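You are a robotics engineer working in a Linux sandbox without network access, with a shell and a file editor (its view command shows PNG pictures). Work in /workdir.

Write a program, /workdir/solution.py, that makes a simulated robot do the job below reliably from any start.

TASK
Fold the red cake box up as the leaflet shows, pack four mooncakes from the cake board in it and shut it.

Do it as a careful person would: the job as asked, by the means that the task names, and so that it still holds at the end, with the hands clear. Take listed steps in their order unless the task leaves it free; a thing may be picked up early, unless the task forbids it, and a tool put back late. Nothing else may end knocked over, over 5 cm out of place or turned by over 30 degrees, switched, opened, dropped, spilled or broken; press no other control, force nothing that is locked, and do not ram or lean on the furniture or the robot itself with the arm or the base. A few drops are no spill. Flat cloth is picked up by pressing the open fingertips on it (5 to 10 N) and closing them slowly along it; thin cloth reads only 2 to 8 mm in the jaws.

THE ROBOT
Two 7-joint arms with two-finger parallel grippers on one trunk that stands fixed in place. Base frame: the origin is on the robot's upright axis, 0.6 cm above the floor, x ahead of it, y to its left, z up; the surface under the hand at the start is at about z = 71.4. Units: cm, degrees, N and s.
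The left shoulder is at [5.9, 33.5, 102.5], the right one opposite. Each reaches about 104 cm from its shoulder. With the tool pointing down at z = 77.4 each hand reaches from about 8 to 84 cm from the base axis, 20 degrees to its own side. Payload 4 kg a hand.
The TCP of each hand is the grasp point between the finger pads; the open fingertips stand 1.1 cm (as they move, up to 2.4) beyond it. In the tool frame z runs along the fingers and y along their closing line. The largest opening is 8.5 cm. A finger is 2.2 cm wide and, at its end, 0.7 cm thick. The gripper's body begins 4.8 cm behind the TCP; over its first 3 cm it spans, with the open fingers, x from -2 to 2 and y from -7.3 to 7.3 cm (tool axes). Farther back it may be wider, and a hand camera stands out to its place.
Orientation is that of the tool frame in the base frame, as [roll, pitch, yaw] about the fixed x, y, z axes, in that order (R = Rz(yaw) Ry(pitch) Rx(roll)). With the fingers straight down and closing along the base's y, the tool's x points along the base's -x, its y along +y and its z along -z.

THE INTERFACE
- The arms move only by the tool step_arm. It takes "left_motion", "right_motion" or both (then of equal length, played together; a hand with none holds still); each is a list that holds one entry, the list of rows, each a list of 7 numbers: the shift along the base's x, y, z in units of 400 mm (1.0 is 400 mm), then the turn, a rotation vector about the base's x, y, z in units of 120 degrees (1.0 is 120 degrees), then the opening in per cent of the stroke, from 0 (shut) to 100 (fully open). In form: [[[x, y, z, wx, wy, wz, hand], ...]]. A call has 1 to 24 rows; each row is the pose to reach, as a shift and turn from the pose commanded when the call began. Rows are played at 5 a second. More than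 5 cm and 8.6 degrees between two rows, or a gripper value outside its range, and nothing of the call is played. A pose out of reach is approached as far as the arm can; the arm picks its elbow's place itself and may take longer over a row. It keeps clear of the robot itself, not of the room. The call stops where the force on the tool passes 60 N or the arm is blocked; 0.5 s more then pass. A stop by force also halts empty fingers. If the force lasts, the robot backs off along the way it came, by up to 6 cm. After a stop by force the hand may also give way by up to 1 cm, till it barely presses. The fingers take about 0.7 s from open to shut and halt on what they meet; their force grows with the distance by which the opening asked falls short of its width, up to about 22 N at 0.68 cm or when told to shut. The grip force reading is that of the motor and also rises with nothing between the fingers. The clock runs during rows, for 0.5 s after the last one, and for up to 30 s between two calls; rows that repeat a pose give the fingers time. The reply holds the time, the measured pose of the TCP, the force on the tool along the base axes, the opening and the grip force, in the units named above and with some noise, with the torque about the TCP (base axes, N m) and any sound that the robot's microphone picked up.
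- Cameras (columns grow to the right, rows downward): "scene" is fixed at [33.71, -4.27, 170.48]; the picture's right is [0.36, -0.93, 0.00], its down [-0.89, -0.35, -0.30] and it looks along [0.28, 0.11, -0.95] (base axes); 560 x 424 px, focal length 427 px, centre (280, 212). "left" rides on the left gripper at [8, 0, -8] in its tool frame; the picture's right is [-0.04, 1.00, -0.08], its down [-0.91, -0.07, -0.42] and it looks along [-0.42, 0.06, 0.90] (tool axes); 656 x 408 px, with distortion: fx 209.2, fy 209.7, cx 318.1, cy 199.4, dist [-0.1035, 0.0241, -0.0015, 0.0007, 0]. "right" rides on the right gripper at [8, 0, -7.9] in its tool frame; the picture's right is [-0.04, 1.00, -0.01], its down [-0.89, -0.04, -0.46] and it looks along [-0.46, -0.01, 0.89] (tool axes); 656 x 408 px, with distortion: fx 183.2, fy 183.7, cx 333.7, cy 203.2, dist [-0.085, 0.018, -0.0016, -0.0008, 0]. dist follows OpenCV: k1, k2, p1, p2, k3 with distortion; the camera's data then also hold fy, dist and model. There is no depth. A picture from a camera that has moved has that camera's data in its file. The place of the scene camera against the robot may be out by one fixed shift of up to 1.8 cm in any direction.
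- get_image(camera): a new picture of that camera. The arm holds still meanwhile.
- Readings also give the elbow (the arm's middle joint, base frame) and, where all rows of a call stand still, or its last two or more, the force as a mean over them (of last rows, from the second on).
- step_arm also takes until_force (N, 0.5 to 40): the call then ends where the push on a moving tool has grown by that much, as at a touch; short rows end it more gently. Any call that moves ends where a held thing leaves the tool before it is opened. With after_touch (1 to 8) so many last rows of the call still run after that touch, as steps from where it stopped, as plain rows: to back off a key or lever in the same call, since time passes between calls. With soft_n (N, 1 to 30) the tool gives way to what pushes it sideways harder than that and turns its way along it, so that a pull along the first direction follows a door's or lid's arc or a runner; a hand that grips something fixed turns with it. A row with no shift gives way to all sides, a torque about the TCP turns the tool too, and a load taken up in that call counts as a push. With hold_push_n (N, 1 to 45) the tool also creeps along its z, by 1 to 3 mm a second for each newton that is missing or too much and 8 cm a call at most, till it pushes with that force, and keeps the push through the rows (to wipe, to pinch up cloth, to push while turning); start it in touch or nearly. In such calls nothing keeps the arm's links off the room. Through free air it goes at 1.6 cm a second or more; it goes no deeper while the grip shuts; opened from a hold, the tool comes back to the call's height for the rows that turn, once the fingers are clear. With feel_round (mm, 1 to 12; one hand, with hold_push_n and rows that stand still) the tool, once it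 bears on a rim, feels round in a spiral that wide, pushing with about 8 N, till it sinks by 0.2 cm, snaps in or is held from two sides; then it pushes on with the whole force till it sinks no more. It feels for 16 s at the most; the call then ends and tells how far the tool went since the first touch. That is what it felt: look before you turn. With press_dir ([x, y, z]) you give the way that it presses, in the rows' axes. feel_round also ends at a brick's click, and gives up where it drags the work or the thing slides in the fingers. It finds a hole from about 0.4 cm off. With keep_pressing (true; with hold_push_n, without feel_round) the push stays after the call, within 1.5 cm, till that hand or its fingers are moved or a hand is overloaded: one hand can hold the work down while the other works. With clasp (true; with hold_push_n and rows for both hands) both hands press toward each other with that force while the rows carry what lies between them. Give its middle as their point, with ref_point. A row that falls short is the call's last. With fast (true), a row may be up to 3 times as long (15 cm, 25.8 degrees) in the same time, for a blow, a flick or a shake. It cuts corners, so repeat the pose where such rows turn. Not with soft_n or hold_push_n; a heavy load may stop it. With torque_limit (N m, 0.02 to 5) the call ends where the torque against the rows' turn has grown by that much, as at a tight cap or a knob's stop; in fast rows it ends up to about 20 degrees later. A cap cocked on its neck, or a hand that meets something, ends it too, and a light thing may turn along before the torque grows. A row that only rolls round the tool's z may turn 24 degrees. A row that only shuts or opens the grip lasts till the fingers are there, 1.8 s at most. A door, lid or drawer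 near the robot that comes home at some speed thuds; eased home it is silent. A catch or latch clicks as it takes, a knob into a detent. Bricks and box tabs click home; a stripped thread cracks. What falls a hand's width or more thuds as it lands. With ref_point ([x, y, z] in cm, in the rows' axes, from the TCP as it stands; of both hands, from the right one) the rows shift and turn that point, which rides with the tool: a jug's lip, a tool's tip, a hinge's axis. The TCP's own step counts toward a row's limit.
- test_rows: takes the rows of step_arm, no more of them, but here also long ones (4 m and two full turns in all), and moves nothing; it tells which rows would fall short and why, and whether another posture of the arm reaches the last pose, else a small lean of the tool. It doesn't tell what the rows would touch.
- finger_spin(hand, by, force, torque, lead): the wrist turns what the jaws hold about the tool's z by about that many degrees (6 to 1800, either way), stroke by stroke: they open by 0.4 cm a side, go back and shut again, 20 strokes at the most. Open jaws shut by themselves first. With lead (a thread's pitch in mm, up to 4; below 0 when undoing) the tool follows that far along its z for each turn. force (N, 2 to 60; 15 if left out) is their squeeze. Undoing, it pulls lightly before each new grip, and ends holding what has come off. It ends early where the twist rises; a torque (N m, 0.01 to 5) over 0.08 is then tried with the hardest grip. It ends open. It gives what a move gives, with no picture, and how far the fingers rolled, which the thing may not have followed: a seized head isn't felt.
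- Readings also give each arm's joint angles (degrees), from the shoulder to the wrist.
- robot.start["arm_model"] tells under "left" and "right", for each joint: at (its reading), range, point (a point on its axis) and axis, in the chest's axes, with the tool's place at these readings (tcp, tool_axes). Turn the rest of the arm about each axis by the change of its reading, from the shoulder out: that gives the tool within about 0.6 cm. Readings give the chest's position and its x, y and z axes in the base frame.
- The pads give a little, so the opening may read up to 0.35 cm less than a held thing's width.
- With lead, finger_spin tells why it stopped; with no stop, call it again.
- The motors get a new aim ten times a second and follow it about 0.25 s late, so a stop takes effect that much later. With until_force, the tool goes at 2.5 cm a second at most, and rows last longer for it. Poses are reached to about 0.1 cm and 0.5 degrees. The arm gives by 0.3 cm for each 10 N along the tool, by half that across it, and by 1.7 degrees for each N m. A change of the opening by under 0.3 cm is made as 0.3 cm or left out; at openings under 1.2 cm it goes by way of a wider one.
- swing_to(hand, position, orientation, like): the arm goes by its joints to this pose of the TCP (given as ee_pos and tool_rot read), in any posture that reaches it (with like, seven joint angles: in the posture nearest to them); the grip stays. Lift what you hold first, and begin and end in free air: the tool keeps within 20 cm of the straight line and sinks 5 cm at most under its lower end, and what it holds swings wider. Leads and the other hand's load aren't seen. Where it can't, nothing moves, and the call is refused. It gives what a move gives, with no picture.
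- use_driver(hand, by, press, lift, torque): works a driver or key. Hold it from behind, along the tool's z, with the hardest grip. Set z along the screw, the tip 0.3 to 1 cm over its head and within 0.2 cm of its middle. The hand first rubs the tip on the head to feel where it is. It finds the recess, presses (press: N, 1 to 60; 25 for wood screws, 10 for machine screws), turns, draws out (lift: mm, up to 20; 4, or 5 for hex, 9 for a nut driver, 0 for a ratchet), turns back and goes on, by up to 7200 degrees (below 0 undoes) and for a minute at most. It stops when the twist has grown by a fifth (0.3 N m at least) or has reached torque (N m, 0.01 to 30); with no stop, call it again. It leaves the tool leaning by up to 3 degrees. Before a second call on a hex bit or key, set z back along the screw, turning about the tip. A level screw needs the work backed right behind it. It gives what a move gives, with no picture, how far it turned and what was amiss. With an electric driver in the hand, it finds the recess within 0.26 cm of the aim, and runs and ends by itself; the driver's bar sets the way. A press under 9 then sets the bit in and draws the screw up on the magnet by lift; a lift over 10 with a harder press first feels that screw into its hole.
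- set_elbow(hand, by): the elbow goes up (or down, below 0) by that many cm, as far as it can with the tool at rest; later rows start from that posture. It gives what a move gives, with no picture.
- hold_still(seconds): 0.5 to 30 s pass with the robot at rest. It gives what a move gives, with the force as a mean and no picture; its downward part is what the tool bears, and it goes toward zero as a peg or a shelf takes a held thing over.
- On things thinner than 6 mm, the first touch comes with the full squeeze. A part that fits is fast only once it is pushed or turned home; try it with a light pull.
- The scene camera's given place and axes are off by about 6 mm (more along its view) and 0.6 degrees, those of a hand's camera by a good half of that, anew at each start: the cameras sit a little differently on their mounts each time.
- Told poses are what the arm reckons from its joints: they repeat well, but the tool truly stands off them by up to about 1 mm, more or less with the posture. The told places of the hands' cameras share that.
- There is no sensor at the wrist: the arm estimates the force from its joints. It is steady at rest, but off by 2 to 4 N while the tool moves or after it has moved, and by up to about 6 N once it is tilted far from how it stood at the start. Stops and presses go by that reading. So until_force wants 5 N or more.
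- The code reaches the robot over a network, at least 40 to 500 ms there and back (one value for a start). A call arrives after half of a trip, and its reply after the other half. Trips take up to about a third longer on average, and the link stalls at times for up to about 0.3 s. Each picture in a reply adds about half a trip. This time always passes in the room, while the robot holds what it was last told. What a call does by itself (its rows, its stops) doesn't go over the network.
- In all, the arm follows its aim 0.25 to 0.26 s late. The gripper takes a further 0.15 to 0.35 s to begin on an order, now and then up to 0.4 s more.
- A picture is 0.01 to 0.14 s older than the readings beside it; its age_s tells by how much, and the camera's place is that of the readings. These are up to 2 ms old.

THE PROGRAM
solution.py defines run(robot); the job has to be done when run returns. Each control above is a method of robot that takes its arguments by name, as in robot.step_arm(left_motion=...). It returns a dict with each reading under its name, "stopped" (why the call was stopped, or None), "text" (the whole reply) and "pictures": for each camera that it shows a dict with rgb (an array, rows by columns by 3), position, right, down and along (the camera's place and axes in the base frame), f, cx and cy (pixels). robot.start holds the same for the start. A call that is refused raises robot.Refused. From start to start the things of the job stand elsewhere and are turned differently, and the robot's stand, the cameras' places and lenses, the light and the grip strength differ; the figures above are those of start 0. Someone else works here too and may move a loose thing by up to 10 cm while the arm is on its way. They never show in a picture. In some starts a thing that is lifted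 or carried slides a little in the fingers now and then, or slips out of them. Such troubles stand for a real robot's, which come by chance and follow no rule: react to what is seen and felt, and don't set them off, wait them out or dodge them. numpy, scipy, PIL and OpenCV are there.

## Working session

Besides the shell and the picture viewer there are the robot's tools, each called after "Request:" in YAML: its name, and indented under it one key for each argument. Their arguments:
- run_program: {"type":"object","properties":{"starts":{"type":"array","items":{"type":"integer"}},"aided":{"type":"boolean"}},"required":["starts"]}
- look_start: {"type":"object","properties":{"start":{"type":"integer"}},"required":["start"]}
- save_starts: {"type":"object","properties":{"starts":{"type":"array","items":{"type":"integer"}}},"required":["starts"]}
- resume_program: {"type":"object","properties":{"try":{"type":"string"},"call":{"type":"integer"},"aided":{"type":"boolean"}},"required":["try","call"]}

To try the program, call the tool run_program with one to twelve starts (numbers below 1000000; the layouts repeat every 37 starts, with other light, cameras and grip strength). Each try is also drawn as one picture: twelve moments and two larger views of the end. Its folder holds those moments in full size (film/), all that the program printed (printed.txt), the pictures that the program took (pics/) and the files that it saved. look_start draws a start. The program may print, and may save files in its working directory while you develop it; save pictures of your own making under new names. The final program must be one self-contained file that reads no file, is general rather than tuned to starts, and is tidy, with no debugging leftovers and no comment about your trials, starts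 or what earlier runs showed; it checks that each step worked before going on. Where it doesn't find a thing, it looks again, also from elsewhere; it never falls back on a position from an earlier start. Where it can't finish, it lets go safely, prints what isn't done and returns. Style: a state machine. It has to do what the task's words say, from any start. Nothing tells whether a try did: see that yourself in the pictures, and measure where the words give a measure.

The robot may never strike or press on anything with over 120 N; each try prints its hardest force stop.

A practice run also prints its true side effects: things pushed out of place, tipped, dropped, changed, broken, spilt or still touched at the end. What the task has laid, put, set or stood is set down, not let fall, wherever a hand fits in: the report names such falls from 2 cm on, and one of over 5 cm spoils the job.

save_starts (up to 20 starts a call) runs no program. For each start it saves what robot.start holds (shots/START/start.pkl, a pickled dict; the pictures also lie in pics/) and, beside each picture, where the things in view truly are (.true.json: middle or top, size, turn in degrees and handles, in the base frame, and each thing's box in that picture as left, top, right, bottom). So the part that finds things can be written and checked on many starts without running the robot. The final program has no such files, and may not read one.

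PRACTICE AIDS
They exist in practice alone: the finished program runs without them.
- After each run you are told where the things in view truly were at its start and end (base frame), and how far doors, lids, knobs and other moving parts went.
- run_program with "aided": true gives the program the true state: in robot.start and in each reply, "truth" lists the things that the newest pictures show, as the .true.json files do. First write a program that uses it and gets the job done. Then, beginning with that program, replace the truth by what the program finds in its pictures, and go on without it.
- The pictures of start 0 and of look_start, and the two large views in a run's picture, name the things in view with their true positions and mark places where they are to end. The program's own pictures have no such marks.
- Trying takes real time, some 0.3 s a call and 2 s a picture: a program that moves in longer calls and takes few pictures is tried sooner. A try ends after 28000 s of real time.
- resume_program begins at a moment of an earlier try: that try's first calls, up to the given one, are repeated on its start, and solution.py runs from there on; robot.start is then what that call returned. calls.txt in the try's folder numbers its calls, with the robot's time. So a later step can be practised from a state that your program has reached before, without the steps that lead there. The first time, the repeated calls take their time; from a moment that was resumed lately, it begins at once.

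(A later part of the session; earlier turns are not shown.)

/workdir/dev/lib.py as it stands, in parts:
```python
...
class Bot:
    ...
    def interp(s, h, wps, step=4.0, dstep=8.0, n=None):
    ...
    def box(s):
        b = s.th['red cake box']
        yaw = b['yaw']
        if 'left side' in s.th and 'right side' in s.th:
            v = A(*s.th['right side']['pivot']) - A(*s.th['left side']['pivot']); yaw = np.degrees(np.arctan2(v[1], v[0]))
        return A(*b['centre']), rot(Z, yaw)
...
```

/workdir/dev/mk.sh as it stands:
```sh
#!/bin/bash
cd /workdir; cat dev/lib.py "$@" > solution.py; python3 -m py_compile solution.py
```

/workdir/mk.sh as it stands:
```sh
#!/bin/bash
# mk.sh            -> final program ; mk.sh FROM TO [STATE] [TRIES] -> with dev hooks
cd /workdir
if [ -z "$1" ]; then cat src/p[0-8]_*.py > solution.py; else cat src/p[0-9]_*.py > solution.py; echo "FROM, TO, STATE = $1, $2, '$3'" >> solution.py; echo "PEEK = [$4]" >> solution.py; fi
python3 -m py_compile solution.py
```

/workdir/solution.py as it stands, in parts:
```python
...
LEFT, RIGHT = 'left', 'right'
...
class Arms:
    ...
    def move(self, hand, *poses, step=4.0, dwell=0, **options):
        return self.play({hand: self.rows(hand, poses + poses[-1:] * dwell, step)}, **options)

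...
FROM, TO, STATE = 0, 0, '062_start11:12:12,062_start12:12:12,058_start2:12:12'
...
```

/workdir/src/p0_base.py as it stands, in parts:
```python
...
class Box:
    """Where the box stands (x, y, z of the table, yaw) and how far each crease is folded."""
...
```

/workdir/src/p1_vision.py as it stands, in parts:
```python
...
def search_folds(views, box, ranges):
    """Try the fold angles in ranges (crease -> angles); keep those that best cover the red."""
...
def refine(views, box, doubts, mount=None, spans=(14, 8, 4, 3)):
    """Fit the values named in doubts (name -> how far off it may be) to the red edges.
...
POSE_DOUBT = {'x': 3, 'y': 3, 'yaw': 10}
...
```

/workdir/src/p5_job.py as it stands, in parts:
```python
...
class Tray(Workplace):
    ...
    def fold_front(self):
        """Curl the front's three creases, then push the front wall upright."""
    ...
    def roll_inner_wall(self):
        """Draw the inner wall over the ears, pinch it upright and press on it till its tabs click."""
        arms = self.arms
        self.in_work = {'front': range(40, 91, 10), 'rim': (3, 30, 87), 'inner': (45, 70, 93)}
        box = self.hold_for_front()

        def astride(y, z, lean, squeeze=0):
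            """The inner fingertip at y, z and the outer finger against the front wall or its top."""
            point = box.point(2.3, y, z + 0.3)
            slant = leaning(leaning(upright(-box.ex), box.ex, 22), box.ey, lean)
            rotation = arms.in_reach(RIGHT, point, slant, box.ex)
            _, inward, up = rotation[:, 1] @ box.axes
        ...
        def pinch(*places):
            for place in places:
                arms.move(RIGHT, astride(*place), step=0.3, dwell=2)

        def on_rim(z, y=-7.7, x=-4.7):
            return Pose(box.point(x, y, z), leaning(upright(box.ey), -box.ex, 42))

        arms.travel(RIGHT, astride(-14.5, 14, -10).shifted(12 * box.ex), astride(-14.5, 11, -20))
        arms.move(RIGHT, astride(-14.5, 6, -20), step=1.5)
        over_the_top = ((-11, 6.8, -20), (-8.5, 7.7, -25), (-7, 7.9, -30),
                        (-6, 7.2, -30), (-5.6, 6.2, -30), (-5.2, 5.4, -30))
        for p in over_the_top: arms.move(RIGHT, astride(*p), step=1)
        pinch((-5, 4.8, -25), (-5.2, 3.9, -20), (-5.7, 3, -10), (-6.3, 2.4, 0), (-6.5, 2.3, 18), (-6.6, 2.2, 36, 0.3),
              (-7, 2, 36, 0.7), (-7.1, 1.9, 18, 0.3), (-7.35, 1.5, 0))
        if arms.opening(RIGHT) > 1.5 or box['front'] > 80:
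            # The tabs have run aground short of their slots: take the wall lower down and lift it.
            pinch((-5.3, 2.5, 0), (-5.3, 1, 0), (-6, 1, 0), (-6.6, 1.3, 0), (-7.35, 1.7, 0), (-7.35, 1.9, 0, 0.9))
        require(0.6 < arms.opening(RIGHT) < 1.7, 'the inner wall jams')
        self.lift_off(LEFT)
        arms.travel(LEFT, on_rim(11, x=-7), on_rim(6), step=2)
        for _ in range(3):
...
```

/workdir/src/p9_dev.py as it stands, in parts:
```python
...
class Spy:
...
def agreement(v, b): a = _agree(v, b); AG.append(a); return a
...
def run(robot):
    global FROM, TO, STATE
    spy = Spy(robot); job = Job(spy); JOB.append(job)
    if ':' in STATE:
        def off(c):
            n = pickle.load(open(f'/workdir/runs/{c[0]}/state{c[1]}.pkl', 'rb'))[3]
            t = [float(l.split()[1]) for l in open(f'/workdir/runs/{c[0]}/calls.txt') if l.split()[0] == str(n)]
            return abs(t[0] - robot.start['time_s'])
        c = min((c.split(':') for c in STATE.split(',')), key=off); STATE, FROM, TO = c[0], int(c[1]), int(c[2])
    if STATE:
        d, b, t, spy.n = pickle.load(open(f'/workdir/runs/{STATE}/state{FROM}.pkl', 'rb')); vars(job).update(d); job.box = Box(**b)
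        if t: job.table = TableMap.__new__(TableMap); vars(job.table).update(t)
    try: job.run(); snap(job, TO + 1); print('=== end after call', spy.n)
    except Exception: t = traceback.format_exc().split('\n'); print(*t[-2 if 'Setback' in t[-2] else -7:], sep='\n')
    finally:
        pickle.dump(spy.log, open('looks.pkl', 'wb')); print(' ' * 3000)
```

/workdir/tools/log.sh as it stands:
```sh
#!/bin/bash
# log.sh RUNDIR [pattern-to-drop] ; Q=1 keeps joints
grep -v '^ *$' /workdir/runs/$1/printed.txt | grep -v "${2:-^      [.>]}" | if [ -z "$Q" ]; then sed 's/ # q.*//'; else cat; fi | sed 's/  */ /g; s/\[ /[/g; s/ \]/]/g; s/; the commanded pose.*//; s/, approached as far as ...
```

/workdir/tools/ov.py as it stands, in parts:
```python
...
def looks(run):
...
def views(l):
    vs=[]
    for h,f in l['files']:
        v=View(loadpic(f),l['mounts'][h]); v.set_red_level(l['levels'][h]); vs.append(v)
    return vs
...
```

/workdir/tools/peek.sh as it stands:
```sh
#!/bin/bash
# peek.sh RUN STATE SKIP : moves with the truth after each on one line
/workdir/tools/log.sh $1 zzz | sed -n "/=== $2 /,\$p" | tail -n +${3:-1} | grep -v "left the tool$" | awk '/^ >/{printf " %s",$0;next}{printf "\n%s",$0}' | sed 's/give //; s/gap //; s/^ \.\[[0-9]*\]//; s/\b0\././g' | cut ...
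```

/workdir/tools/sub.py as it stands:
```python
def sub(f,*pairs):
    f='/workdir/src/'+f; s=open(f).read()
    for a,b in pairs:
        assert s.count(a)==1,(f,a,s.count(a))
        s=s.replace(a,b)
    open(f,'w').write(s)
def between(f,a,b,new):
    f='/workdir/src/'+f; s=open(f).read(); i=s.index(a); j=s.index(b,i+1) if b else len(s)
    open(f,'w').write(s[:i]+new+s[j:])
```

```bash
cd /workdir && tools/peek.sh 068_start12 12 8 | head -40
```

```text
  > [.3 -. -.2] LBE=85
 [205] look r [51.3 6.9 -82.8] err [-.04 .48] .2 ag [.74 .68] in=55/41 
 r [2.3 -16.6 10.5] [.03 -.04 -.02] 4.45 .0
 r [2.3 -16.7 5.5] [-.03 -.11 -.06] 4.45 .0  > [. -.5 -.3] 
 r [2.3 -13.1 6.4] [-.01 -.06 .04] 4.39 .0  > [. -.5 -.3] fr=58 in=43
 r [2.3 -10.5 7.1] [-. -.05 -.01] 4.45 .1  > [. -.4 -.2] fr=72 in=47
 r [2.3 -8.9 7.2] [-.03 .03 .15] 4.45 .1  > [. -.4 -.2] fr=58
 r [2.2 -8. 6.6] [-.09 -.12 .23] 4.49 .2  > [. -.4 -.2] fr=65 in=68 ri=16
 r [2.1 -7.5 6.] [-.22 .02 .55] 4.59 7.5  > [. -.4 -.2] fr=76 in=66
 r [2.2 -7.1 4.9] [-.13 .04 .28] 4.56 3.4  > [.1 -.3 .] fr=70 in=77
 r [2.2 -6.7 4.4] [-.1 -.05 .04] 3.77 1.3  > [.2 -.3 -.2] fr=68 in=85
 r [2.3 -6.7 3.8] [-.04 .02 .15] 3.33 .2  > [.1 -.3 .1] fr=63 in=100
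 r [2.2 -7. 3.2] [-.08 -.04 .11] 2.89 1.6  > [.1 -.3 .] fr=59 in=106 LFE=87 LS=89
 r [2.2 -7.2 3.1] [-.1 .1 .35] 2.89 49.2  > [.1 -.3 .] RS=90
 r [2.3 -7.5 3.3] [-.04 .11 .3] 2.89 16.8  > [.2 -.2 -.1] RFE=88
 r [2.3 -7.6 3.6] [-.04 .07 .29] 2.89 29.0  > [.2 -.2 -.1] fr=62 in=107 LFE=90 RFE=90
 r [2.3 -7.6 3.5] [-.02 .37 .48] 2.89 57.2  > [.2 -.2 .] 
 r [2.3 -7.4 3.1] [. .6 .61] 2.89 57.6  > [.2 -.2 .] LFE=88 RFE=88
 r [2.3 -6.9 3.] [.01 .82 1.19] 2.89 56.9  > [.2 -.2 .] 
 r [2.4 -6.8 3.] [.08 .03 .15] 3.2 1.2  > [.2 -.2 .] 
 r [2. -6.6 2.1] [-.24 .15 .83] 3.37 7.0  > [.2 -.2 .] fr=69 LFE=95 LS=91 RFE=95
 r [2. -6.7 2.1] [-.26 .47 .76] 3.4 51.2  > [.2 -.2 .1] LFE=93 RFE=93
 r [2.1 -6.7 2.] [-.21 .7 .43] 3.4 51.8  > [.3 -.3 -.2] LFE=89 RFE=89
 r [2.2 -7.7 2.2] [-.14 .16 .17] 3.6 52.0  > [.3 -.3 .1] fr=54 in=109
 r [2.1 -7.8 2.2] [-.16 .05 .04] 3.64 50.9  > [.3 -.3 .1] fr=52
RuntimeError: <run_path>.Setback: the inner wall jams
```

```bash
cd /workdir && cat > /tmp/e.py <<'EOF'
exec(open('/workdir/tools/sub.py').read())
between('p5_job.py', "        arms.move(RIGHT, astride(-14.5, 6, -20)", "        pinch((-5, 4.8",
"""        ceiling = np.interp(box['rim'] + box['inner'], [55, 85], [7.1, 5.4])
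        over_the_top = ((-14.5, 6, -20), (-11, 6.6, -20), (-8.5, 7.1, -25), (-7, 7.1, -30),
                        (-6.1, 6.6, -30), (-5.6, 6, -30), (-5.2, 5.4, -30))
        for y, z, lean in over_the_top: arms.move(RIGHT, astride(y, min(z, ceiling), lean), step=1)
""")
sub('p9_dev.py', ("        if t: job.table =", "        job.in_work = globals().get('IN_WORK', {}) if off((STATE, FROM)) > 1 else job.in_work\n        if t: job.table ="))
EOF
python3 /tmp/e.py && ./mk.sh 0 0 "062_start12:12:12" 12,20 && echo "IN_WORK = {'front': range(40, 91, 10), 'rim': (3, 30, 87), 'inner': (45, 70, 93)}" >> solution.py; tools/log.sh 062_start12 | grep -n "=== 12\|look lr\|Setback" | tail -16
```

```text
45:Setback at "roll the inner wall in": the inner wall jams
46: [231] look lr [50.8 6.5 -83.4] err [-0.02 -0.01] -0.1 ag [0.98 0.95] fr=53/52 ri=30/56 in=69/42 LBE=91/82 
47:=== 12 roll the inner wall in (after call 231)
52: [268] look lr [51.3 5.6 -89.3] err [-0.07 -0.03] -0.1 ag [0.99 0.96] fr=55/52 ri=29/56 in=70/42 LBE=91/82 
53:Setback at "roll the inner wall in": the inner wall has not locked
54: [274] look lr [51.3 5.6 -89.2] err [-0.07 -0.04] -0.0 ag [0.99 0.96] fr=58/52 ri=3/56 in=94/42 LBE=91/82 
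55:=== 12 roll the inner wall in (after call 274)
61:Setback at "roll the inner wall in": stopped in row 2 (right hand): the force on the tool passed its limit at 64 N (the readings are from after the stop)
62: [302] look lr [51.7 5.4 -90.2] err [-0.03 -0.03] 0.1 ag [0.99 0.97] fr=58/52 ri=3/56 in=93/42 LBE=91/82 
63:=== 12 roll the inner wall in (after call 302)
68: [337] look lr [52.1 5.3 -92.5] err [-0.05 -0.09] 0.2 ag [0.99 0.97] fr=54/52 ri=30/56 in=70/42 LBE=91/82 
69:Setback at "roll the inner wall in": the inner wall has not locked
70: [343] look lr [52.2 5.2 -92.5] err [-0.03 -0.02] 0.2 ag [0.99 0.95] fr=58/52 ri=3/56 in=94/42 LBE=91/82 
71:=== 12 roll the inner wall in (after call 343)
76: [379] look lr [52.4 4.5 -97.8] err [-0.02 0.02] 0.1 ag [0.98 0.96] fr=56/52 ri=4/56 in=94/42 LBE=91/82 
77:Setback at "roll the inner wall in": the inner wall has not locked
```

Request:
resume_program:
  try: "062_start12"
  call: 197
  aided: true

```text
start 12: the program ran to its end; ended at 454 s after 67 calls; force stops 0; side effects: none; picture: runs/069_start12/film.png
truly, at the start (base frame, cm): red cake box middle [57.6, 6.1, 72.7], turned -15.0 degrees; mooncake middle [47.4, -28.0, 75.0], turned -114.0 degrees; red cake box inside top [57.7, 6.3, 72.8], turned -15.0 degrees; mooncake middle [47.7, -18.0, 75.0], turned -52.0 degrees; mooncake middle [56.9, -23.0, 75.0], turned 100.0 degrees; mooncake middle [55.1, -30.3, 75.0], turned -92.0 degrees; cake board middle [52.7, -25.0, 73.1], turned -93.0 degrees; red cake box left side middle [48.1, 8.6, 72.7], turned to 0.0 degrees (shut 90.0, open 0.0); red cake box left front ear middle [45.5, -1.6, 72.7], turned to -0.0 degrees (shut 90.0, open 0.0); red cake box front wall middle [55.0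, -3.9, 72.7], turned to -0.0 degrees (shut 90.0, open 0.0); red cake box wall top middle [54.4, -6.3, 72.7], turned to -0.0 degrees (shut 90.0, open 0.0); red cake box left back ear middle [50.8, 18.5, 72.7], turned to 0.0 degrees (shut 90.0, open 0.0); red cake box inner wall middle [53.8, -8.7, 72.7], turned to 0.0 degrees (shut 90.0, open 0.0); red cake box back wall middle [60.2, 16.1, 72.7], turned to -0.0 degrees (shut 90.0, open 0.0); red cake box right side middle [67.1, 3.6, 72.7], turned to 0.0 degrees (shut 90.0, open 0.0); red cake box right front ear middle [64.5, -6.5, 72.7], turned to -0.0 degrees (shut 90.0, open 0.0)
truly, at the end (base frame, cm): red cake box middle [51.4, 6.8, 72.7], turned -83.0 degrees; mooncake middle [47.4, -28.0, 75.0], turned -114.0 degrees; red cake box inside top [51.6, 6.8, 72.9], turned -83.0 degrees; mooncake middle [47.7, -18.0, 75.0], turned -52.0 degrees; mooncake middle [56.9, -23.0, 75.0], turned 100.0 degrees; mooncake middle [55.1, -30.3, 75.0], turned -92.0 degrees; red cake box left side middle [50.4, 14.4, 74.9], turned to 89.7 degrees (shut 90.0, open 0.0); red cake box right side middle [52.3, -0.8, 74.9], turned to 89.7 degrees (shut 90.0, open 0.0); cake board middle [52.7, -25.0, 73.1], turned -93.0 degrees; red cake box left back ear middle [58.8, 13.0, 74.9], turned to 83.1 degrees (shut 90.0, open 0.0); red cake box right back ear middle [59.8, 2.5, 74.9], turned to 90.3 degrees (shut 90.0, open 0.0); red cake box wall top middle [43.6, 5.8, 77.0], turned to 92.9 degrees (shut 90.0, open 0.0); red cake box inner wall middle [44.0, 5.8, 74.8], turned to 86.2 degrees (shut 90.0, open 0.0); red cake box front wall middle [43.3, 5.8, 74.9], turned to 89.3 degrees (shut 90.0, open 0.0); red cake box left lid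 wing middle [70.5, 18.1, 72.7], turned to 0.1 degrees (shut 90.0, open 0.0); red cake box back wall middle [61.6, 8.0, 72.7], turned to -0.0 degrees (shut 90.0, open 0.0)
truly, parts that move: red cake box left side turns from 90 (shut) to 0 (open) degrees: 0 at the start, 0 to 89.7 on the way, 89.7 at the end; red cake box left front ear turns from 90 (shut) to 0 (open) degrees: -0 at the start, -0 to 100.6 on the way, 89.5 at the end; red cake box front wall turns from 90 (shut) to 0 (open) degrees: -0 at the start, -0 to 91.2 on the way, 89.3 at the end; red cake box wall top turns from 90 (shut) to 0 (open) degrees: -0 at the start, -0 to 94.5 on the way, 92.9 at the end; red cake box left back ear turns from 90 (shut) to 0 (open) degrees: 0 at the start, 0 to 89.9 on the way, 83.1 at the end; red cake box inner wall turns from 90 (shut) to 0 (open) degrees: 0 at the start, 0 to 128 on the way, 86.2 at the end; red cake box back wall turns from 90 (shut) to 0 (open) degrees: -0 at the start, -1.2 to 0.1 on the way, -0 at the end; red cake box right side turns from 90 (shut) to 0 (open) degrees: 0 at the start, 0 to 89.7 on the way, 89.7 at the end
```

```bash
cd /workdir && tools/peek.sh 069_start12 12 8 | head -40
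```

```text
  > [.3 -.1 -.3] LBE=84
 [205] look r [51.5 6.9 -82.7] err [-.03 .74] .2 ag [.69 .69] in=55/41 
 r [2.3 -16.6 10.5] [.01 -.04 -.01] 4.45 .0
 r [2.3 -16.6 5.5] [-.05 -.05 -.04] 4.45 .1  > [. -.7 -.2] 
 r [2.3 -13.2 6.1] [-.04 -.1 -.01] 4.45 .0  > [. -.7 -.4] fr=61 in=44
 r [2.3 -10.5 6.3] [-. .02 -.06] 4.39 .2  > [. -.7 -.4] fr=80 in=46 ri=10
 r [2.3 -8.9 6.2] [.03 . .04] 4.45 .1  > [. -.7 -.4] fr=85 in=50
 r [2.3 -8.1 5.7] [.02 -.09 -.06] 4.45 .6  > [.1 -.7 .] fr=91 in=54 ri=12
 r [2.3 -7.5 5.2] [. -.02 -.02] 4.45 .0  > [.1 -.7 .] in=62 LFE=91 ri=15
 r [2.3 -7.2 4.7] [. -.11 .08] 4.49 .3  > [.1 -.7 -.] in=69 ri=17
 r [2.4 -7.1 4.2] [.05 -.39 -.1] 3.71 1.3  > [.1 -.4 .2] in=80 LFE=96 RFE=100 ri=19
 r [2.4 -7.1 4.] [.06 -.33 .35] 3.33 5.2  > [.1 -.4 .2] in=92 LFE=101 RFE=106 ri=16
 r [2.3 -7.2 3.4] [.04 -.23 .36] 2.48 2.1  > [.1 -.2 .5] in=114 LFE=91 RFE=91
 r [2.3 -7.4 3.1] [-.02 -.1 .42] 2.07 8.5  > [.1 -.2 .5] in=128
 r [2.3 -7.6 3.2] [-.02 .03 .19] 2.48 2.3  > [.1 -.2 .5] LS=86 ri=24
 r [2.3 -7.9 3.2] [-.01 -.21 -.13] 2.58 9.7  > [.2 -.3 .5] in=126 ri=37
 r [2.2 -8.1 3.3] [-.07 -.09 .24] 2.11 18.7  > [.1 -.3 .2] ri=46
 r [2.2 -7.9 3.5] [-.09 .07 .95] 1.77 10.0  > [.1 -.3 .2] ri=34
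 r [2.1 -7.9 2.8] [-.2 -.11 1.03] 1.22 25.3  > [.1 -.3 .2] ri=43
 l [-1.5 .9 .8] [-.01 -.11 -.11] .0 58.7  > [-.1 -.1 .2] in=124 ri=48
 l [-1.5 .9 11.9] [-.02 -.12 -.14] .0 58.2
 l [-4.7 -7.8 5.8] [-.02 -.12 -.17] .0 57.7  > [.2 -.4 -.2] in=117 ri=44
 l [-4.7 -7.7 5.9] [.02 .03 -.05] .0 58.1  > [.2 -.1 -.6] 1 in=123 ri=50
 l [-4.6 -7.1 4.9] [.09 .08 .69] .0 58.1  > [.3 -.1 -.5] in=99 LS=89 ri=82
 l [-4.6 -7.1 4.8] [.1 .09 1.53] .0 57.8  > [.3 -.1 -.4] in=86 RS=90 ri=94
 l [-4.6 -7.1 4.8] [.1 .1 1.67] .0 58.4  > [.3 -.1 -.4] 
 r [2.3 -7.8 2.1] [. -. .03] 2.92 .1  > [.3 -.1 -.4] 
 r [14.3 -7.8 14.2] [.01 -.02 .06] 2.92 .0
 l [-4.7 -7.2 5.4] [-.03 -. -.08] .0 58.2  > [.1 -.1 -.2] 
 l [-4.7 -7.2 11.9] [.01 -.03 -.06] .0 58.3
 l [-19.9 1.6 17.] [.03 .05 -.05] .0 58.3
 r [19.8 -3.4 17.1] [.02 -.05 .06] .0 52.3
 [264] look lr [51.4 6.8 -83.] err [.02 .] -.1 ag [.99 .93] fr=86/89 ri=88/93 in=93/86 
The box is folded, packed and shut.
=== end after call 264
```

```bash
cd /workdir && ls tools; for r in runs/062_* runs/058_*; do tools/log.sh $(basename $r) | awk -v r=$(basename $r) '/^===/{s=$2} / look /{ if (match($0,/err \[[^]]*\]/)) {e=substr($0,RSTART+5,RLENGTH-6); split(e,a," "); if (a[1]^2+a[2]^2>0.09) print r, s, $1, $3, e}}'; done | head -60
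```

```text
board.py
cam.py
grips.py
last.sh
log.sh
maps.py
mont.py
orthoall.py
ov.py
peek.sh
sub.py
sum.sh
t_blank.py
t_cake.py
t_map.py
t_plan.py
truth.py
062_start0 1 [10] l -0.23 -0.26
062_start11 12 [306] lr -0.07 -2.35
062_start11 12 [347] r -0.49 -0.14
062_start11 12 [350] r -0.4 0.
062_start11 12 [385] r -0.35 -0.07
062_start11 12 [388] r -0.31 -0.14
062_start11 12 [422] r -0.38 -0.07
062_start11 12 [425] r -0.39 -0.07
062_start12 12 [200] r -0.08 0.39
062_start12 12 [203] r -0.05 0.37
062_start2 1 [10] l -0.31 -0.14
062_start3 1 [10] l 0.48 -0.03
062_start3 5 [65] r -0.18 -0.25
062_start35 1 [10] l -0.1 -0.72
062_start35 3 [49] lr -0.01 -0.31
062_start35 5 [65] r -0.1 -0.36
062_start35 5 [68] r -0.11 -0.36
062_start35 5 [85] lr -0. -0.33
062_start35 6 [89] r -0.1 -0.35
062_start35 6 [93] r -0.11 -0.34
062_start35 6 [107] lr 0.06 -0.38
062_start35 7 [110] r -0.07 -0.38
062_start35 7 [113] r -0.06 -0.36
062_start35 7 [127] lr 0.01 -0.36
062_start35 11 [186] r -0.09 -0.38
062_start35 12 [213] r 0.04 -0.35
062_start35 13 [257] lr 0.02 -0.37
062_start35 14 [277] lr 0.08 -0.37
062_start35 15 [280] r -0.03 -0.43
062_start35 15 [292] lr 0.05 -0.34
062_start35 16 [308] lr 0.06 -0.37
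062_start35 17 [334] lr 0.06 -0.39
062_start4 1 [10] l -0.32 -0.35
062_start4 5 [94] r -0.15 -0.3
062_start4 5 [97] r -0.15 -0.29
062_start4 6 [117] r -0.16 -0.28
062_start4 6 [120] r -0.14 -0.29
062_start4 7 [138] r -0.12 -0.28
062_start4 11 [201] r -0.12 -0.3
062_start4 13 [261] l 0.01 -0.31
062_start4 15 [294] r -0.12 -0.28
062_start4 16 [309] l -0.04 -0.37
062_start4 19 [345] l -0.1 -0.36
062_start4 19 [366] l -0.09 -0.34
062_start4 19 [368] l -0.09 -0.39
062_start4 19 [373] l -0.08 -0.38
062_start4 19 [393] l -0.09 -0.34
062_start4 19 [395] l -0.08 -0.36
062_start4 19 [400] l -0.09 -0.34
062_start4 19 [422] l -0.1 -0.32
062_start4 19 [424] l -0.03 -0.3
062_start4 19 [429] l -0.07 -0.35
062_start4 19 [452] l -0.11 -0.35
062_start4 19 [454] l -0.08 -0.35
062_start4 19 [459] l -0.1 -0.34
062_start5 4 [61] l 0.13 0.38
058_start1 11 [210] r -0.11 -0.33
058_start1 11 [213] r -0.14 -0.32
058_start1 15 [303] r -0.17 -0.39
058_start16 1 [10] l -0.38 -0.28
```

```bash
cd /workdir && cat > tools/t_loose.py <<'EOF'
import sys; sys.argv=sys.argv[:1]; __name__='x'
exec(open('/workdir/tools/ov.py').read())
import os
for run in ['062_start12','069_start12','062_start11','062_start35','062_start0','062_start7','062_start25']:
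    for l in looks(run):
        if 'prior' not in l or l['pose'] is None or not 30<l['prior']['front']<70: continue
        vs=views(l); out=[]
        folds=l['kw'].get('folds') or {}
        for d,df in ((3,6),(6,6),(10,10)):
            doubts={**POSE_DOUBT,**dict.fromkeys(sorted(l['loose']),d),**dict.fromkeys(folds,df)}
            b=refine(vs,search_folds(vs,Box(**l['prior']),folds),doubts)[0]
            out.append('%s ag%.2f fr%.0f in%.0f'%(np.round((b.pose-l['pose'])[:2]@b.axes[:2,:2],2),np.mean([v.agreement(b) for v in vs]),b['front'],b['inner']))
        print(run[4:],l['n'],len(vs),' | '.join(out),'T',*(round(l['ang'].get(k,-1)) for k in('front','rim','inner')))
        if l['n']>300: break
EOF
python3 tools/t_loose.py
```

```text
start12 197 2 [-0.05  0.06] ag0.83 fr39 in55 | [-0.05  0.08] ag0.84 fr39 in55 | [-0.05  0.12] ag0.86 fr42 in49 T 45 8 41
start12 200 1 [-0.08  0.39] ag0.76 fr40 in55 | [-0.14  0.48] ag0.77 fr49 in55 | [-0.19  0.21] ag0.78 fr53 in55 T 45 8 41
start12 203 1 [-0.05  0.37] ag0.79 fr40 in55 | [-0.05  0.36] ag0.76 fr42 in55 | [-0.04  0.28] ag0.70 fr43 in55 T 45 8 41
start12 231 2 [-0.02 -0.01] ag0.97 fr53 in69 | [-0.02 -0.01] ag0.97 fr53 in69 | [-0.01 -0.03] ag0.97 fr54 in68 T 52 56 42
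start12 235 1 [-0.07 -0.09] ag0.91 fr53 in69 | [-0.15 -0.15] ag0.93 fr52 in70 | [-0.22 -0.14] ag0.93 fr51 in70 T 52 56 42
start12 238 1 [-0.08 -0.18] ag0.85 fr53 in70 | [-0.11 -0.07] ag0.93 fr53 in70 | [-0.16 -0.02] ag0.90 fr53 in70 T 52 56 42
start12 274 2 [-0.07 -0.04] ag0.98 fr58 in94 | [-0.06 -0.04] ag0.97 fr58 in93 | [-0.06 -0.03] ag0.97 fr58 in93 T 52 56 42
start12 277 1 [-0.23 -0.03] ag0.92 fr58 in94 | [-0.16 -0.04] ag0.96 fr58 in94 | [-0.08 -0.04] ag0.97 fr58 in94 T 52 56 42
start12 280 1 [-0.23 -0.04] ag0.89 fr58 in94 | [-0.11 -0.04] ag0.90 fr58 in94 | [-0.08 -0.04] ag0.92 fr58 in94 T 52 56 42
start12 302 2 [-0.03 -0.03] ag0.98 fr58 in93 | [-0.01 -0.03] ag0.97 fr58 in93 | [-0.01 -0.02] ag0.97 fr58 in93 T 52 56 42
start12 200 1 [-0.03  0.45] ag0.76 fr40 in55 | [-0.1   0.49] ag0.77 fr49 in55 | [-0.15  0.22] ag0.78 fr53 in55 T 45 8 41
start12 205 1 [-0.03  0.74] ag0.69 fr40 in55 | [-0.08  0.64] ag0.73 fr47 in55 | [-0.2  0.4] ag0.76 fr51 in55 T 45 8 41
start11 270 2 [0.06 0.14] ag0.93 fr48 in16 | [0.06 0.13] ag0.93 fr49 in16 | [0.06 0.15] ag0.95 fr48 in17 T 48 3 18
start11 273 1 [0.01 0.02] ag0.88 fr49 in16 | [0.   0.06] ag0.92 fr48 in17 | [-0.    0.04] ag0.93 fr48 in17 T 48 3 18
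start11 276 1 [ 0.02 -0.02] ag0.82 fr49 in17 | [0.03 0.03] ag0.85 fr49 in17 | [0.02 0.09] ag0.85 fr47 in19 T 48 3 18
start11 315 1 [-0.22 -0.07] ag0.94 fr56 in95 | [-0.05 -0.06] ag0.96 fr56 in97 | [-0.03 -0.08] ag0.95 fr56 in96 T 46 58 28
start35 207 2 [ 0.06 -0.24] ag0.90 fr55 in33 | [ 0.06 -0.24] ag0.90 fr55 in33 | [ 0.07 -0.09] ag0.92 fr53 in35 T 49 1 43
start35 210 1 [ 0.05 -0.27] ag0.86 fr55 in33 | [ 0.  -0.3] ag0.89 fr53 in36 | [-0.02 -0.22] ag0.91 fr51 in39 T 49 1 43
start35 213 1 [ 0.04 -0.35] ag0.81 fr55 in34 | [ 0.   -0.34] ag0.83 fr53 in36 | [-0.03 -0.29] ag0.85 fr51 in39 T 49 1 43
start0 206 2 [0.02 0.05] ag0.94 fr45 in44 | [0.03 0.06] ag0.94 fr45 in44 | [0.03 0.12] ag0.94 fr43 in46 T 49 2 38
start0 209 1 [-0.06  0.01] ag0.95 fr45 in44 | [-0.1  -0.07] ag0.93 fr44 in47 | [-0.11 -0.03] ag0.94 fr43 in48 T 49 2 38
start0 212 1 [-0.08 -0.12] ag0.85 fr45 in45 | [-0.11 -0.08] ag0.88 fr44 in46 | [-0.12  0.02] ag0.91 fr43 in48 T 49 2 38
start7 232 2 [0.02 0.2 ] ag0.94 fr47 in40 | [0.02 0.22] ag0.92 fr47 in39 | [0.03 0.22] ag0.91 fr47 in40 T 49 1 41
start7 235 1 [0.01 0.14] ag0.95 fr46 in40 | [0.01 0.21] ag0.94 fr45 in41 | [0.02 0.25] ag0.96 fr45 in42 T 49 1 41
start7 238 1 [0.02 0.14] ag0.91 fr46 in41 | [0.03 0.28] ag0.91 fr45 in41 | [0.03 0.31] ag0.92 fr44 in42 T 49 1 41
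start25 192 2 [0.09 0.12] ag0.93 fr47 in47 | [0.1  0.11] ag0.93 fr47 in47 | [0.11 0.18] ag0.93 fr46 in48 T 49 1 41
start25 195 1 [ 0.   -0.02] ag0.93 fr47 in46 | [-0.  -0.1] ag0.93 fr48 in44 | [-0.04 -0.07] ag0.96 fr48 in45 T 49 1 41
start25 198 1 [ 0.03 -0.03] ag0.90 fr47 in46 | [-0.05 -0.21] ag0.81 fr46 in48 | [-0.08 -0.12] ag0.89 fr45 in47 T 49 1 41
```

Request:
resume_program:
  try: "062_start12"
  call: 231
  aided: true

```text
start 12: the program ran to its end; ended at 522 s after 69 calls; force stops 0; side effects: none; picture: runs/070_start12/film.png
truly, at the start (base frame, cm): red cake box middle [57.6, 6.1, 72.7], turned -15.0 degrees; mooncake middle [47.4, -28.0, 75.0], turned -114.0 degrees; red cake box inside top [57.7, 6.3, 72.8], turned -15.0 degrees; mooncake middle [47.7, -18.0, 75.0], turned -52.0 degrees; mooncake middle [56.9, -23.0, 75.0], turned 100.0 degrees; mooncake middle [55.1, -30.3, 75.0], turned -92.0 degrees; cake board middle [52.7, -25.0, 73.1], turned -93.0 degrees; red cake box left side middle [48.1, 8.6, 72.7], turned to 0.0 degrees (shut 90.0, open 0.0); red cake box left front ear middle [45.5, -1.6, 72.7], turned to -0.0 degrees (shut 90.0, open 0.0); red cake box front wall middle [55.0, -3.9, 72.7], turned to -0.0 degrees (shut 90.0, open 0.0); red cake box wall top middle [54.4, -6.3, 72.7], turned to -0.0 degrees (shut 90.0, open 0.0); red cake box left back ear middle [50.8, 18.5, 72.7], turned to 0.0 degrees (shut 90.0, open 0.0); red cake box inner wall middle [53.8, -8.7, 72.7], turned to 0.0 degrees (shut 90.0, open 0.0); red cake box back wall middle [60.2, 16.1, 72.7], turned to -0.0 degrees (shut 90.0, open 0.0); red cake box right side middle [67.1, 3.6, 72.7], turned to 0.0 degrees (shut 90.0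, open 0.0); red cake box right front ear middle [64.5, -6.5, 72.7], turned to -0.0 degrees (shut 90.0, open 0.0)
truly, at the end (base frame, cm): red cake box middle [51.3, 6.5, 72.7], turned -83.0 degrees; mooncake middle [47.4, -28.0, 75.0], turned -114.0 degrees; red cake box inside top [51.5, 6.5, 72.9], turned -83.0 degrees; mooncake middle [47.7, -18.0, 75.0], turned -52.0 degrees; mooncake middle [56.9, -23.0, 75.0], turned 100.0 degrees; mooncake middle [55.1, -30.3, 75.0], turned -92.0 degrees; red cake box left side middle [50.4, 14.1, 74.9], turned to 89.2 degrees (shut 90.0, open 0.0); red cake box right side middle [52.2, -1.2, 74.9], turned to 89.2 degrees (shut 90.0, open 0.0); cake board middle [52.7, -25.0, 73.1], turned -93.0 degrees; red cake box left back ear middle [58.8, 12.6, 74.9], turned to 82.1 degrees (shut 90.0, open 0.0); red cake box right back ear middle [59.7, 2.2, 74.9], turned to 90.4 degrees (shut 90.0, open 0.0); red cake box wall top middle [43.5, 5.6, 77.0], turned to 89.4 degrees (shut 90.0, open 0.0); red cake box inner wall middle [43.9, 5.6, 74.9], turned to 89.7 degrees (shut 90.0, open 0.0); red cake box front wall middle [43.2, 5.5, 74.9], turned to 89.3 degrees (shut 90.0, open 0.0); red cake box back wall middle [61.6, 7.6, 72.7], turned to -0.0 degrees (shut 90.0, open 0.0); red cake box left lid wing middle [70.6, 17.6, 72.7], turned to 0.0 degrees (shut 90.0, open 0.0)
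truly, parts that move: red cake box left side turns from 90 (shut) to 0 (open) degrees: 0 at the start, 0 to 90 on the way, 89.2 at the end; red cake box left front ear turns from 90 (shut) to 0 (open) degrees: -0 at the start, -0 to 105 on the way, 89.5 at the end; red cake box front wall turns from 90 (shut) to 0 (open) degrees: -0 at the start, -0 to 91.7 on the way, 89.3 at the end; red cake box wall top turns from 90 (shut) to 0 (open) degrees: -0 at the start, -0 to 97.4 on the way, 89.4 at the end; red cake box left back ear turns from 90 (shut) to 0 (open) degrees: 0 at the start, 0 to 89.9 on the way, 82.1 at the end; red cake box inner wall turns from 90 (shut) to 0 (open) degrees: 0 at the start, 0 to 112.8 on the way, 89.7 at the end; red cake box back wall turns from 90 (shut) to 0 (open) degrees: -0 at the start, -0.1 to 0.1 on the way, -0 at the end; red cake box right side turns from 90 (shut) to 0 (open) degrees: 0 at the start, 0 to 90 on the way, 89.2 at the end
```

```bash
cd /workdir && tools/peek.sh 070_start12 12 6 | head -40
```

```text
  > [.1 .1 .1] fr=52 in=42 LBE=82 LFE=88 LS=85 RBE=90 RFE=88 RS=88 ri=56
 l [-1. 1.8 .3] [.22 .21 1.78] .0 57.8  > [.3 .3 -.3] 
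 [209] look r [50.9 6.3 -83.3] err [-.03 -.2] .4 ag [.88] ri=29/56 in=70/42 LBE=91/82 
 r [2.4 -16.6 10.5] [.09 -.05 -.04] 4.39 .0
 r [2.3 -16.6 5.] [.02 -.07 .02] 4.39 .0  > [.1 .2 -.] 
 r [2.3 -13. 4.9] [-. .05 -.03] 4.39 .1  > [.1 .2 -.] 
 r [2.4 -10.4 4.7] [.06 .06 -.04] 4.39 .1  > [.1 .2 -.] fr=55 ri=59
 r [2.4 -8.8 4.6] [.08 .08 -.03] 4.39 .3  > [.1 .2 -.] fr=66
 r [2.4 -8. 4.6] [.08 .02 -.03] 4.39 .1  > [.1 .2 -.2] fr=68 ri=61
 r [2.3 -7.5 4.6] [.05 -. .01] 4.39 .9  > [.1 .2 -.2] 
 r [2.4 -7.1 4.5] [.06 .01 -.06] 4.39 .6  > [.1 .2 -.2] fr=74 ri=57
 r [2.4 -6.6 4.3] [.07 .04 -.01] 3.64 1.0  > [.1 .3 -.] fr=87 LFE=90
 r [2.4 -6.7 3.7] [.09 .06 .02] 3.23 .0  > [.1 .3 -.] in=48 LFE=91 ri=67
 r [2.4 -6.9 3.1] [.1 .11 .05] 2.65 .1  > [.1 .3 -.] in=59 LFE=89 LS=87 ri=76
 r [2.4 -7.2 2.8] [.08 .13 .13] 2.01 1.5  > [.1 .3 -.] in=70 ri=85
 r [2.3 -7.4 3.] [.06 .22 .01] 2.35 1.0  > [.1 .3 -.2] fr=88 LS=89 ri=90
 r [2.4 -7.4 3.3] [.1 .24 .05] 2.48 5.9  > [.2 .3 -.] in=82 ri=83
 r [2.4 -7.6 3.5] [.09 .38 .49] 1.84 8.7  > [.2 .3 -.2] in=106 ri=70
 r [2.3 -7.7 2.8] [.04 .28 .3] 1.67 1.6  > [.2 .3 -.2] 
 r [2.3 -7.5 2.6] [.01 .28 .81] .92 11.7  > [.1 .3 -.4] fr=90 in=113 ri=67
 l [-1.4 1.5 .8] [.05 .02 -.14] .0 57.6  > [-. .2 -.] in=111 ri=69
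 l [-1.5 1.5 11.9] [. .09 -.14] .0 58.0
 l [-4.7 -7.7 5.8] [.01 .01 -.16] .0 58.0  > [-. .2 -.] 
 [249] !! heard: click, click
 l [-4.7 -7.3 4.9] [.03 -.13 .77] .0 58.7  > [-. .3 -.2] in=96 ri=84
 l [-4.6 -7.3 4.9] [.03 -.07 1.62] .0 58.6  > [. .3 -.2] in=91 ri=90
 l [-4.6 -7.3 4.9] [.04 -.07 1.68] .0 58.2  > [. .3 -.4] 
 r [2.3 -7.8 2.1] [-.01 .02 .01] 2.99 .1  > [. .3 -.4] RFE=90
 r [14.3 -7.8 14.2] [.02 .03 .05] 2.99 .0
 l [-4.8 -7.2 5.4] [-.07 .04 -.16] .0 57.8  > [-.1 .4 -.] 
 l [-4.7 -7.2 11.8] [-.02 .01 -.2] .0 58.3
 l [-19.9 1.4 16.8] [.05 .03 -.17] .0 58.6
 l [-20. 1.4 17.] [-.03 .03 .04] .0 58.1
 r [19.8 -3.2 17.] [-. .07 -.04] .0 57.9
 [266] look lr [51.3 6.5 -83.3] err [.01 .04] -.1 ag [.99 .92] fr=87/89 ri=87/89 in=93/90 LBE=91/82 
The box is folded, packed and shut.
=== end after call 266
```

```bash
cd /workdir && cat > /tmp/e.py <<'EOF'
exec(open('/workdir/tools/sub.py').read())
sub('p5_job.py',
("        for y, z, lean in over_the_top: arms.move(RIGHT, astride(y, min(z, ceiling), lean), step=1)\n",
 "        arms.move(RIGHT, *(astride(y, min(z, ceiling), lean) for y, z, lean in over_the_top), step=1)\n"),
("""        self.in_work = {'front': range(40, 91, 10), 'rim'""", """        if self.box['front'] < 33:
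            self.fold_front()
        self.in_work = {'front': range(20, 91, 10), 'rim'"""))
EOF
python3 /tmp/e.py && ./mk.sh 0 20
```

```text
(no output)
```

Request:
run_program:
  starts: [5,43,45,50,51,52,54,55,56,57,58,59]
  aided: true

```text
start 5: the program ran to its end; ended at 1048 s after 579 calls; force stops 0; side effects: mooncake broken; picture: runs/071_start5/film.png
truly, at the start (base frame, cm): red cake box middle [62.0, 16.6, 72.6], turned 2.0 degrees; mooncake middle [84.2, -11.4, 74.9], turned -139.0 degrees; red cake box inside top [62.0, 16.8, 72.7], turned 2.0 degrees; mooncake middle [69.5, -12.0, 74.9], turned -147.0 degrees; mooncake middle [72.9, -6.4, 74.9], turned -3.0 degrees; mooncake middle [79.1, -16.6, 74.9], turned 152.0 degrees; red cake box left back ear middle [51.8, 26.5, 72.6], turned to 0.0 degrees (shut 90.0, open 0.0); red cake box left side middle [52.2, 16.2, 72.6], turned to 0.0 degrees (shut 90.0, open 0.0); red cake box left lid wing middle [52.4, 36.7, 72.6], turned to 0.0 degrees (shut 90.0, open 0.0); red cake box back wall middle [61.6, 26.9, 72.6], turned to -0.0 degrees (shut 90.0, open 0.0); red cake box lid middle [61.2, 36.7, 72.6], turned to 0.0 degrees (shut 90.0, open 0.0); red cake box left front ear middle [52.6, 5.7, 72.6], turned to -0.0 degrees (shut 90.0, open 0.0); red cake box right back ear middle [71.4, 27.2, 72.6], turned to 0.0 degrees (shut 90.0, open 0.0); red cake box front wall middle [62.4, 6.3, 72.6], turned to -0.0 degrees (shut 90.0, open 0.0); red cake box lid flap middle [60.9, 46.0, 72.6], turned to 0.0 degrees (shut 90.0, open 0.0); red cake box right lid wing middle [70.0, 37.3, 72.6], turned to 0.0 degrees (shut 90.0, open 0.0)
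truly, at the end (base frame, cm): red cake box middle [55.0, 10.3, 72.6], turned -78.0 degrees; red cake box inside top [55.2, 10.3, 72.7], turned -78.0 degrees; red cake box left lid wing middle [53.9, 17.4, 75.2], turned to 90.6 degrees (shut 90.0, open 0.0); red cake box right lid wing middle [57.0, 3.3, 75.2], turned to 91.1 degrees (shut 90.0, open 0.0); red cake box right side middle [56.7, 2.7, 74.7], turned to 89.1 degrees (shut 90.0, open 0.0); red cake box left side middle [53.4, 17.7, 74.7], turned to 89.8 degrees (shut 90.0, open 0.0); red cake box wall top middle [47.4, 8.6, 76.9], turned to 85.5 degrees (shut 90.0, open 0.0); red cake box lid middle [55.7, 10.4, 76.9], turned to 92.8 degrees (shut 90.0, open 0.0); red cake box lid flap middle [48.2, 8.7, 75.2], turned to 86.6 degrees (shut 90.0, open 0.0); red cake box inner wall middle [47.7, 8.7, 74.8], turned to 93.5 degrees (shut 90.0, open 0.0); red cake box front wall middle [47.0, 8.5, 74.7], turned to 89.3 degrees (shut 90.0, open 0.0); red cake box back wall middle [63.1, 12.0, 74.7], turned to 87.0 degrees (shut 90.0, open 0.0); cake board middle [76.8, -12.9, 73.0], turned -32.0 degrees
truly, parts that move: red cake box left back ear turns from 90 (shut) to 0 (open) degrees: 0 at the start, -46.8 to 160.6 on the way, 89.3 at the end; red cake box left side turns from 90 (shut) to 0 (open) degrees: 0 at the start, 0 to 151.2 on the way, 89.8 at the end; red cake box left lid wing turns from 90 (shut) to 0 (open) degrees: 0 at the start, 0 to 157.4 on the way, 90.6 at the end; red cake box back wall turns from 90 (shut) to 0 (open) degrees: -0 at the start, -0.3 to 90.6 on the way, 87 at the end; red cake box lid turns from 90 (shut) to 0 (open) degrees: 0 at the start, -1 to 92.8 on the way,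 92.8 at the end; red cake box left front ear turns from 90 (shut) to 0 (open) degrees: -0 at the start, -46.8 to 163.4 on the way, 89.5 at the end; red cake box right back ear turns from 90 (shut) to 0 (open) degrees: 0 at the start, -25.5 to 159.4 on the way, 89.3 at the end; red cake box front wall turns from 90 (shut) to 0 (open) degrees: -0 at the start, -0 to 90.8 on the way, 89.3 at the end

start 43: the program ran to its end; ended at 894 s after 490 calls; force stops 0; side effects: mooncake broken; picture: runs/071_start43/film.png
truly, at the start (base frame, cm): red cake box middle [41.6, 7.5, 73.0], turned -85.0 degrees; mooncake middle [47.8, -14.3, 75.3], turned -154.0 degrees; red cake box inside top [41.7, 7.5, 73.2], turned -85.0 degrees; mooncake middle [45.4, -22.1, 75.3], turned 77.0 degrees; mooncake middle [54.1, -25.5, 75.3], turned -159.0 degrees; mooncake middle [56.1, -18.9, 75.3], turned -130.0 degrees; cake board middle [51.4, -20.3, 73.5], turned -97.0 degrees; red cake box left back ear middle [51.0, 18.1, 73.0], turned to 0.0 degrees (shut 90.0, open 0.0); red cake box back wall middle [51.9, 8.4, 73.0], turned to -0.0 degrees (shut 90.0, open 0.0); red cake box left lid wing middle [61.2, 18.0, 73.0], turned to 0.0 degrees (shut 90.0, open 0.0); red cake box left side middle [40.8, 17.3, 73.0], turned to 0.0 degrees (shut 90.0, open 0.0); red cake box lid middle [61.6, 9.2, 73.0], turned to 0.0 degrees (shut 90.0, open 0.0); red cake box right back ear middle [52.6, -1.4, 73.0], turned to 0.0 degrees (shut 90.0, open 0.0); red cake box right lid wing middle [62.7, 0.4, 73.0], turned to 0.0 degrees (shut 90.0, open 0.0); red cake box lid flap middle [70.9, 10.0, 73.0], turned to 0.0 degrees (shut 90.0, open 0.0); red cake box right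 side middle [42.4, -2.3, 73.0], turned to 0.0 degrees (shut 90.0, open 0.0)
truly, at the end (base frame, cm): red cake box middle [48.4, 9.8, 73.0], turned -88.0 degrees; red cake box inside top [48.6, 9.8, 73.2], turned -88.0 degrees; red cake box right lid wing middle [49.1, 2.7, 75.7], turned to 92.3 degrees (shut 90.0, open 0.0); red cake box left lid wing middle [48.7, 17.0, 75.7], turned to 92.4 degrees (shut 90.0, open 0.0); red cake box right side middle [48.7, 2.1, 75.2], turned to 89.2 degrees (shut 90.0, open 0.0); red cake box left side middle [48.2, 17.5, 75.2], turned to 89.6 degrees (shut 90.0, open 0.0); cake board middle [51.4, -20.3, 73.5], turned -97.0 degrees; red cake box lid middle [49.2, 9.8, 77.3], turned to 92.8 degrees (shut 90.0, open 0.0); red cake box wall top middle [40.6, 9.6, 77.3], turned to 90.5 degrees (shut 90.0, open 0.0); red cake box lid flap middle [41.4, 9.6, 75.7], turned to 86.6 degrees (shut 90.0, open 0.0); red cake box inner wall middle [41.0, 9.6, 75.2], turned to 88.6 degrees (shut 90.0, open 0.0); red cake box front wall middle [40.3, 9.6, 75.2], turned to 89.3 degrees (shut 90.0, open 0.0); red cake box back wall middle [56.7, 10.1, 75.2], turned to 87.0 degrees (shut 90.0, open 0.0); cake box leaflet middle [89.9, -7.2, 86.1], turned -96.0 degrees
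truly, parts that move: red cake box left back ear turns from 90 (shut) to 0 (open) degrees: 0 at the start, -54.1 to 160.7 on the way, 89.3 at the end; red cake box back wall turns from 90 (shut) to 0 (open) degrees: -0 at the start, -0.3 to 90.6 on the way, 87 at the end; red cake box left lid wing turns from 90 (shut) to 0 (open) degrees: 0 at the start, 0 to 160.4 on the way, 92.4 at the end; red cake box left side turns from 90 (shut) to 0 (open) degrees: 0 at the start, 0 to 153.2 on the way, 89.6 at the end; red cake box lid turns from 90 (shut) to 0 (open) degrees: 0 at the start, -0.9 to 92.8 on the way, 92.8 at the end; red cake box right back ear turns from 90 (shut) to 0 (open) degrees: 0 at the start, -59.6 to 158.2 on the way, 89.3 at the end; red cake box right lid wing turns from 90 (shut) to 0 (open) degrees: 0 at the start, 0 to 160.4 on the way, 92.3 at the end; red cake box lid flap turns from 90 (shut) to 0 (open) degrees: 0 at the start, 0 to 111.4 on the way, 86.6 at the end

start 45: the program ran to its end; ended at 806 s after 388 calls; force stops 0; side effects: none; picture: runs/071_start45/film.png
truly, at the start (base frame, cm): red cake box middle [60.1, 16.4, 71.2], turned 52.0 degrees; mooncake middle [57.5, -14.3, 73.4], turned -166.0 degrees; red cake box inside top [60.0, 16.5, 71.3], turned 52.0 degrees; mooncake middle [65.0, -9.2, 73.4], turned -103.0 degrees; mooncake middle [62.5, -22.0, 73.4], turned -177.0 degrees; mooncake middle [70.4, -16.8, 73.4], turned -155.0 degrees; red cake box back wall middle [52.0, 22.8, 71.2], turned to -0.0 degrees (shut 90.0, open 0.0); red cake box left back ear middle [46.0, 15.0, 71.2], turned to 0.0 degrees (shut 90.0, open 0.0); red cake box lid middle [44.2, 28.8, 71.2], turned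 to 0.0 degrees (shut 90.0, open 0.0); red cake box left lid wing middle [38.6, 22.0, 71.2], turned to 0.0 degrees (shut 90.0, open 0.0); red cake box left side middle [54.1, 8.7, 71.2], turned to 0.0 degrees (shut 90.0, open 0.0); red cake box right back ear middle [58.1, 30.4, 71.2], turned to 0.0 degrees (shut 90.0, open 0.0); red cake box right lid wing middle [49.5, 35.9, 71.2], turned to 0.0 degrees (shut 90.0, open 0.0); red cake box right side middle [66.2, 24.1, 71.2], turned to 0.0 degrees (shut 90.0, open 0.0); red cake box lid flap middle [36.9, 34.5, 71.2], turned to 0.0 degrees (shut 90.0, open 0.0); red cake box front wall middle [68.3, 10.0, 71.2], turned to -0.0 degrees (shut 90.0, open 0.0)
truly, at the end (base frame, cm): red cake box middle [50.1, 6.9, 71.2], turned -86.0 degrees; mooncake middle [57.5, -14.3, 73.4], turned -166.0 degrees; red cake box inside top [50.2, 7.0, 71.3], turned -86.0 degrees; mooncake middle [65.0, -9.2, 73.4], turned -103.0 degrees; mooncake middle [62.5, -22.0, 73.4], turned -177.0 degrees; mooncake middle [70.4, -16.8, 73.4], turned -155.0 degrees; red cake box left lid wing middle [66.8, 15.3, 79.5], turned to 92.8 degrees (shut 90.0, open 0.0); red cake box lid middle [68.0, 8.2, 78.0], turned to -0.5 degrees (shut 90.0, open 0.0); red cake box left back ear middle [57.5, 12.7, 73.3], turned to 90.7 degrees (shut 90.0, open 0.0); red cake box lid flap middle [74.6, 8.7, 84.0], turned to 45.4 degrees (shut 90.0, open 0.0); red cake box left side middle [49.5, 14.6, 73.3], turned to 90.0 degrees (shut 90.0, open 0.0); red cake box back wall middle [60.0, 7.6, 72.4], turned to 34.9 degrees (shut 90.0, open 0.0); red cake box right lid wing middle [67.8, 1.0, 79.5], turned to 92.3 degrees (shut 90.0, open 0.0); red cake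 box right back ear middle [58.2, 2.3, 73.3], turned to 90.4 degrees (shut 90.0, open 0.0); red cake box wall top middle [42.2, 6.4, 75.5], turned to 86.0 degrees (shut 90.0, open 0.0); red cake box right side middle [50.6, -0.7, 73.3], turned to 89.4 degrees (shut 90.0, open 0.0)
truly, parts that move: red cake box back wall turns from 90 (shut) to 0 (open) degrees: -0 at the start, -0.7 to 80.4 on the way, 34.9 at the end; red cake box left back ear turns from 90 (shut) to 0 (open) degrees: 0 at the start, -54.2 to 158.8 on the way, 90.7 at the end; red cake box lid turns from 90 (shut) to 0 (open) degrees: 0 at the start, -1 to 9.6 on the way, -0.5 at the end; red cake box left lid wing turns from 90 (shut) to 0 (open) degrees: 0 at the start, 0 to 159.6 on the way, 92.8 at the end; red cake box left side turns from 90 (shut) to 0 (open) degrees: 0 at the start, 0 to 153.2 on the way, 90 at the end; red cake box right back ear turns from 90 (shut) to 0 (open) degrees: 0 at the start, -37.9 to 158.6 on the way, 90.4 at the end; red cake box right lid wing turns from 90 (shut) to 0 (open) degrees: 0 at the start, 0 to 159.1 on the way, 92.3 at the end; red cake box right side turns from 90 (shut) to 0 (open) degrees: 0 at the start, 0 to 149.1 on the way, 89.4 at the end

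start 50: the program ran to its end; ended at 958 s after 504 calls; force stops 0; side effects: none; picture: runs/071_start50/film.png
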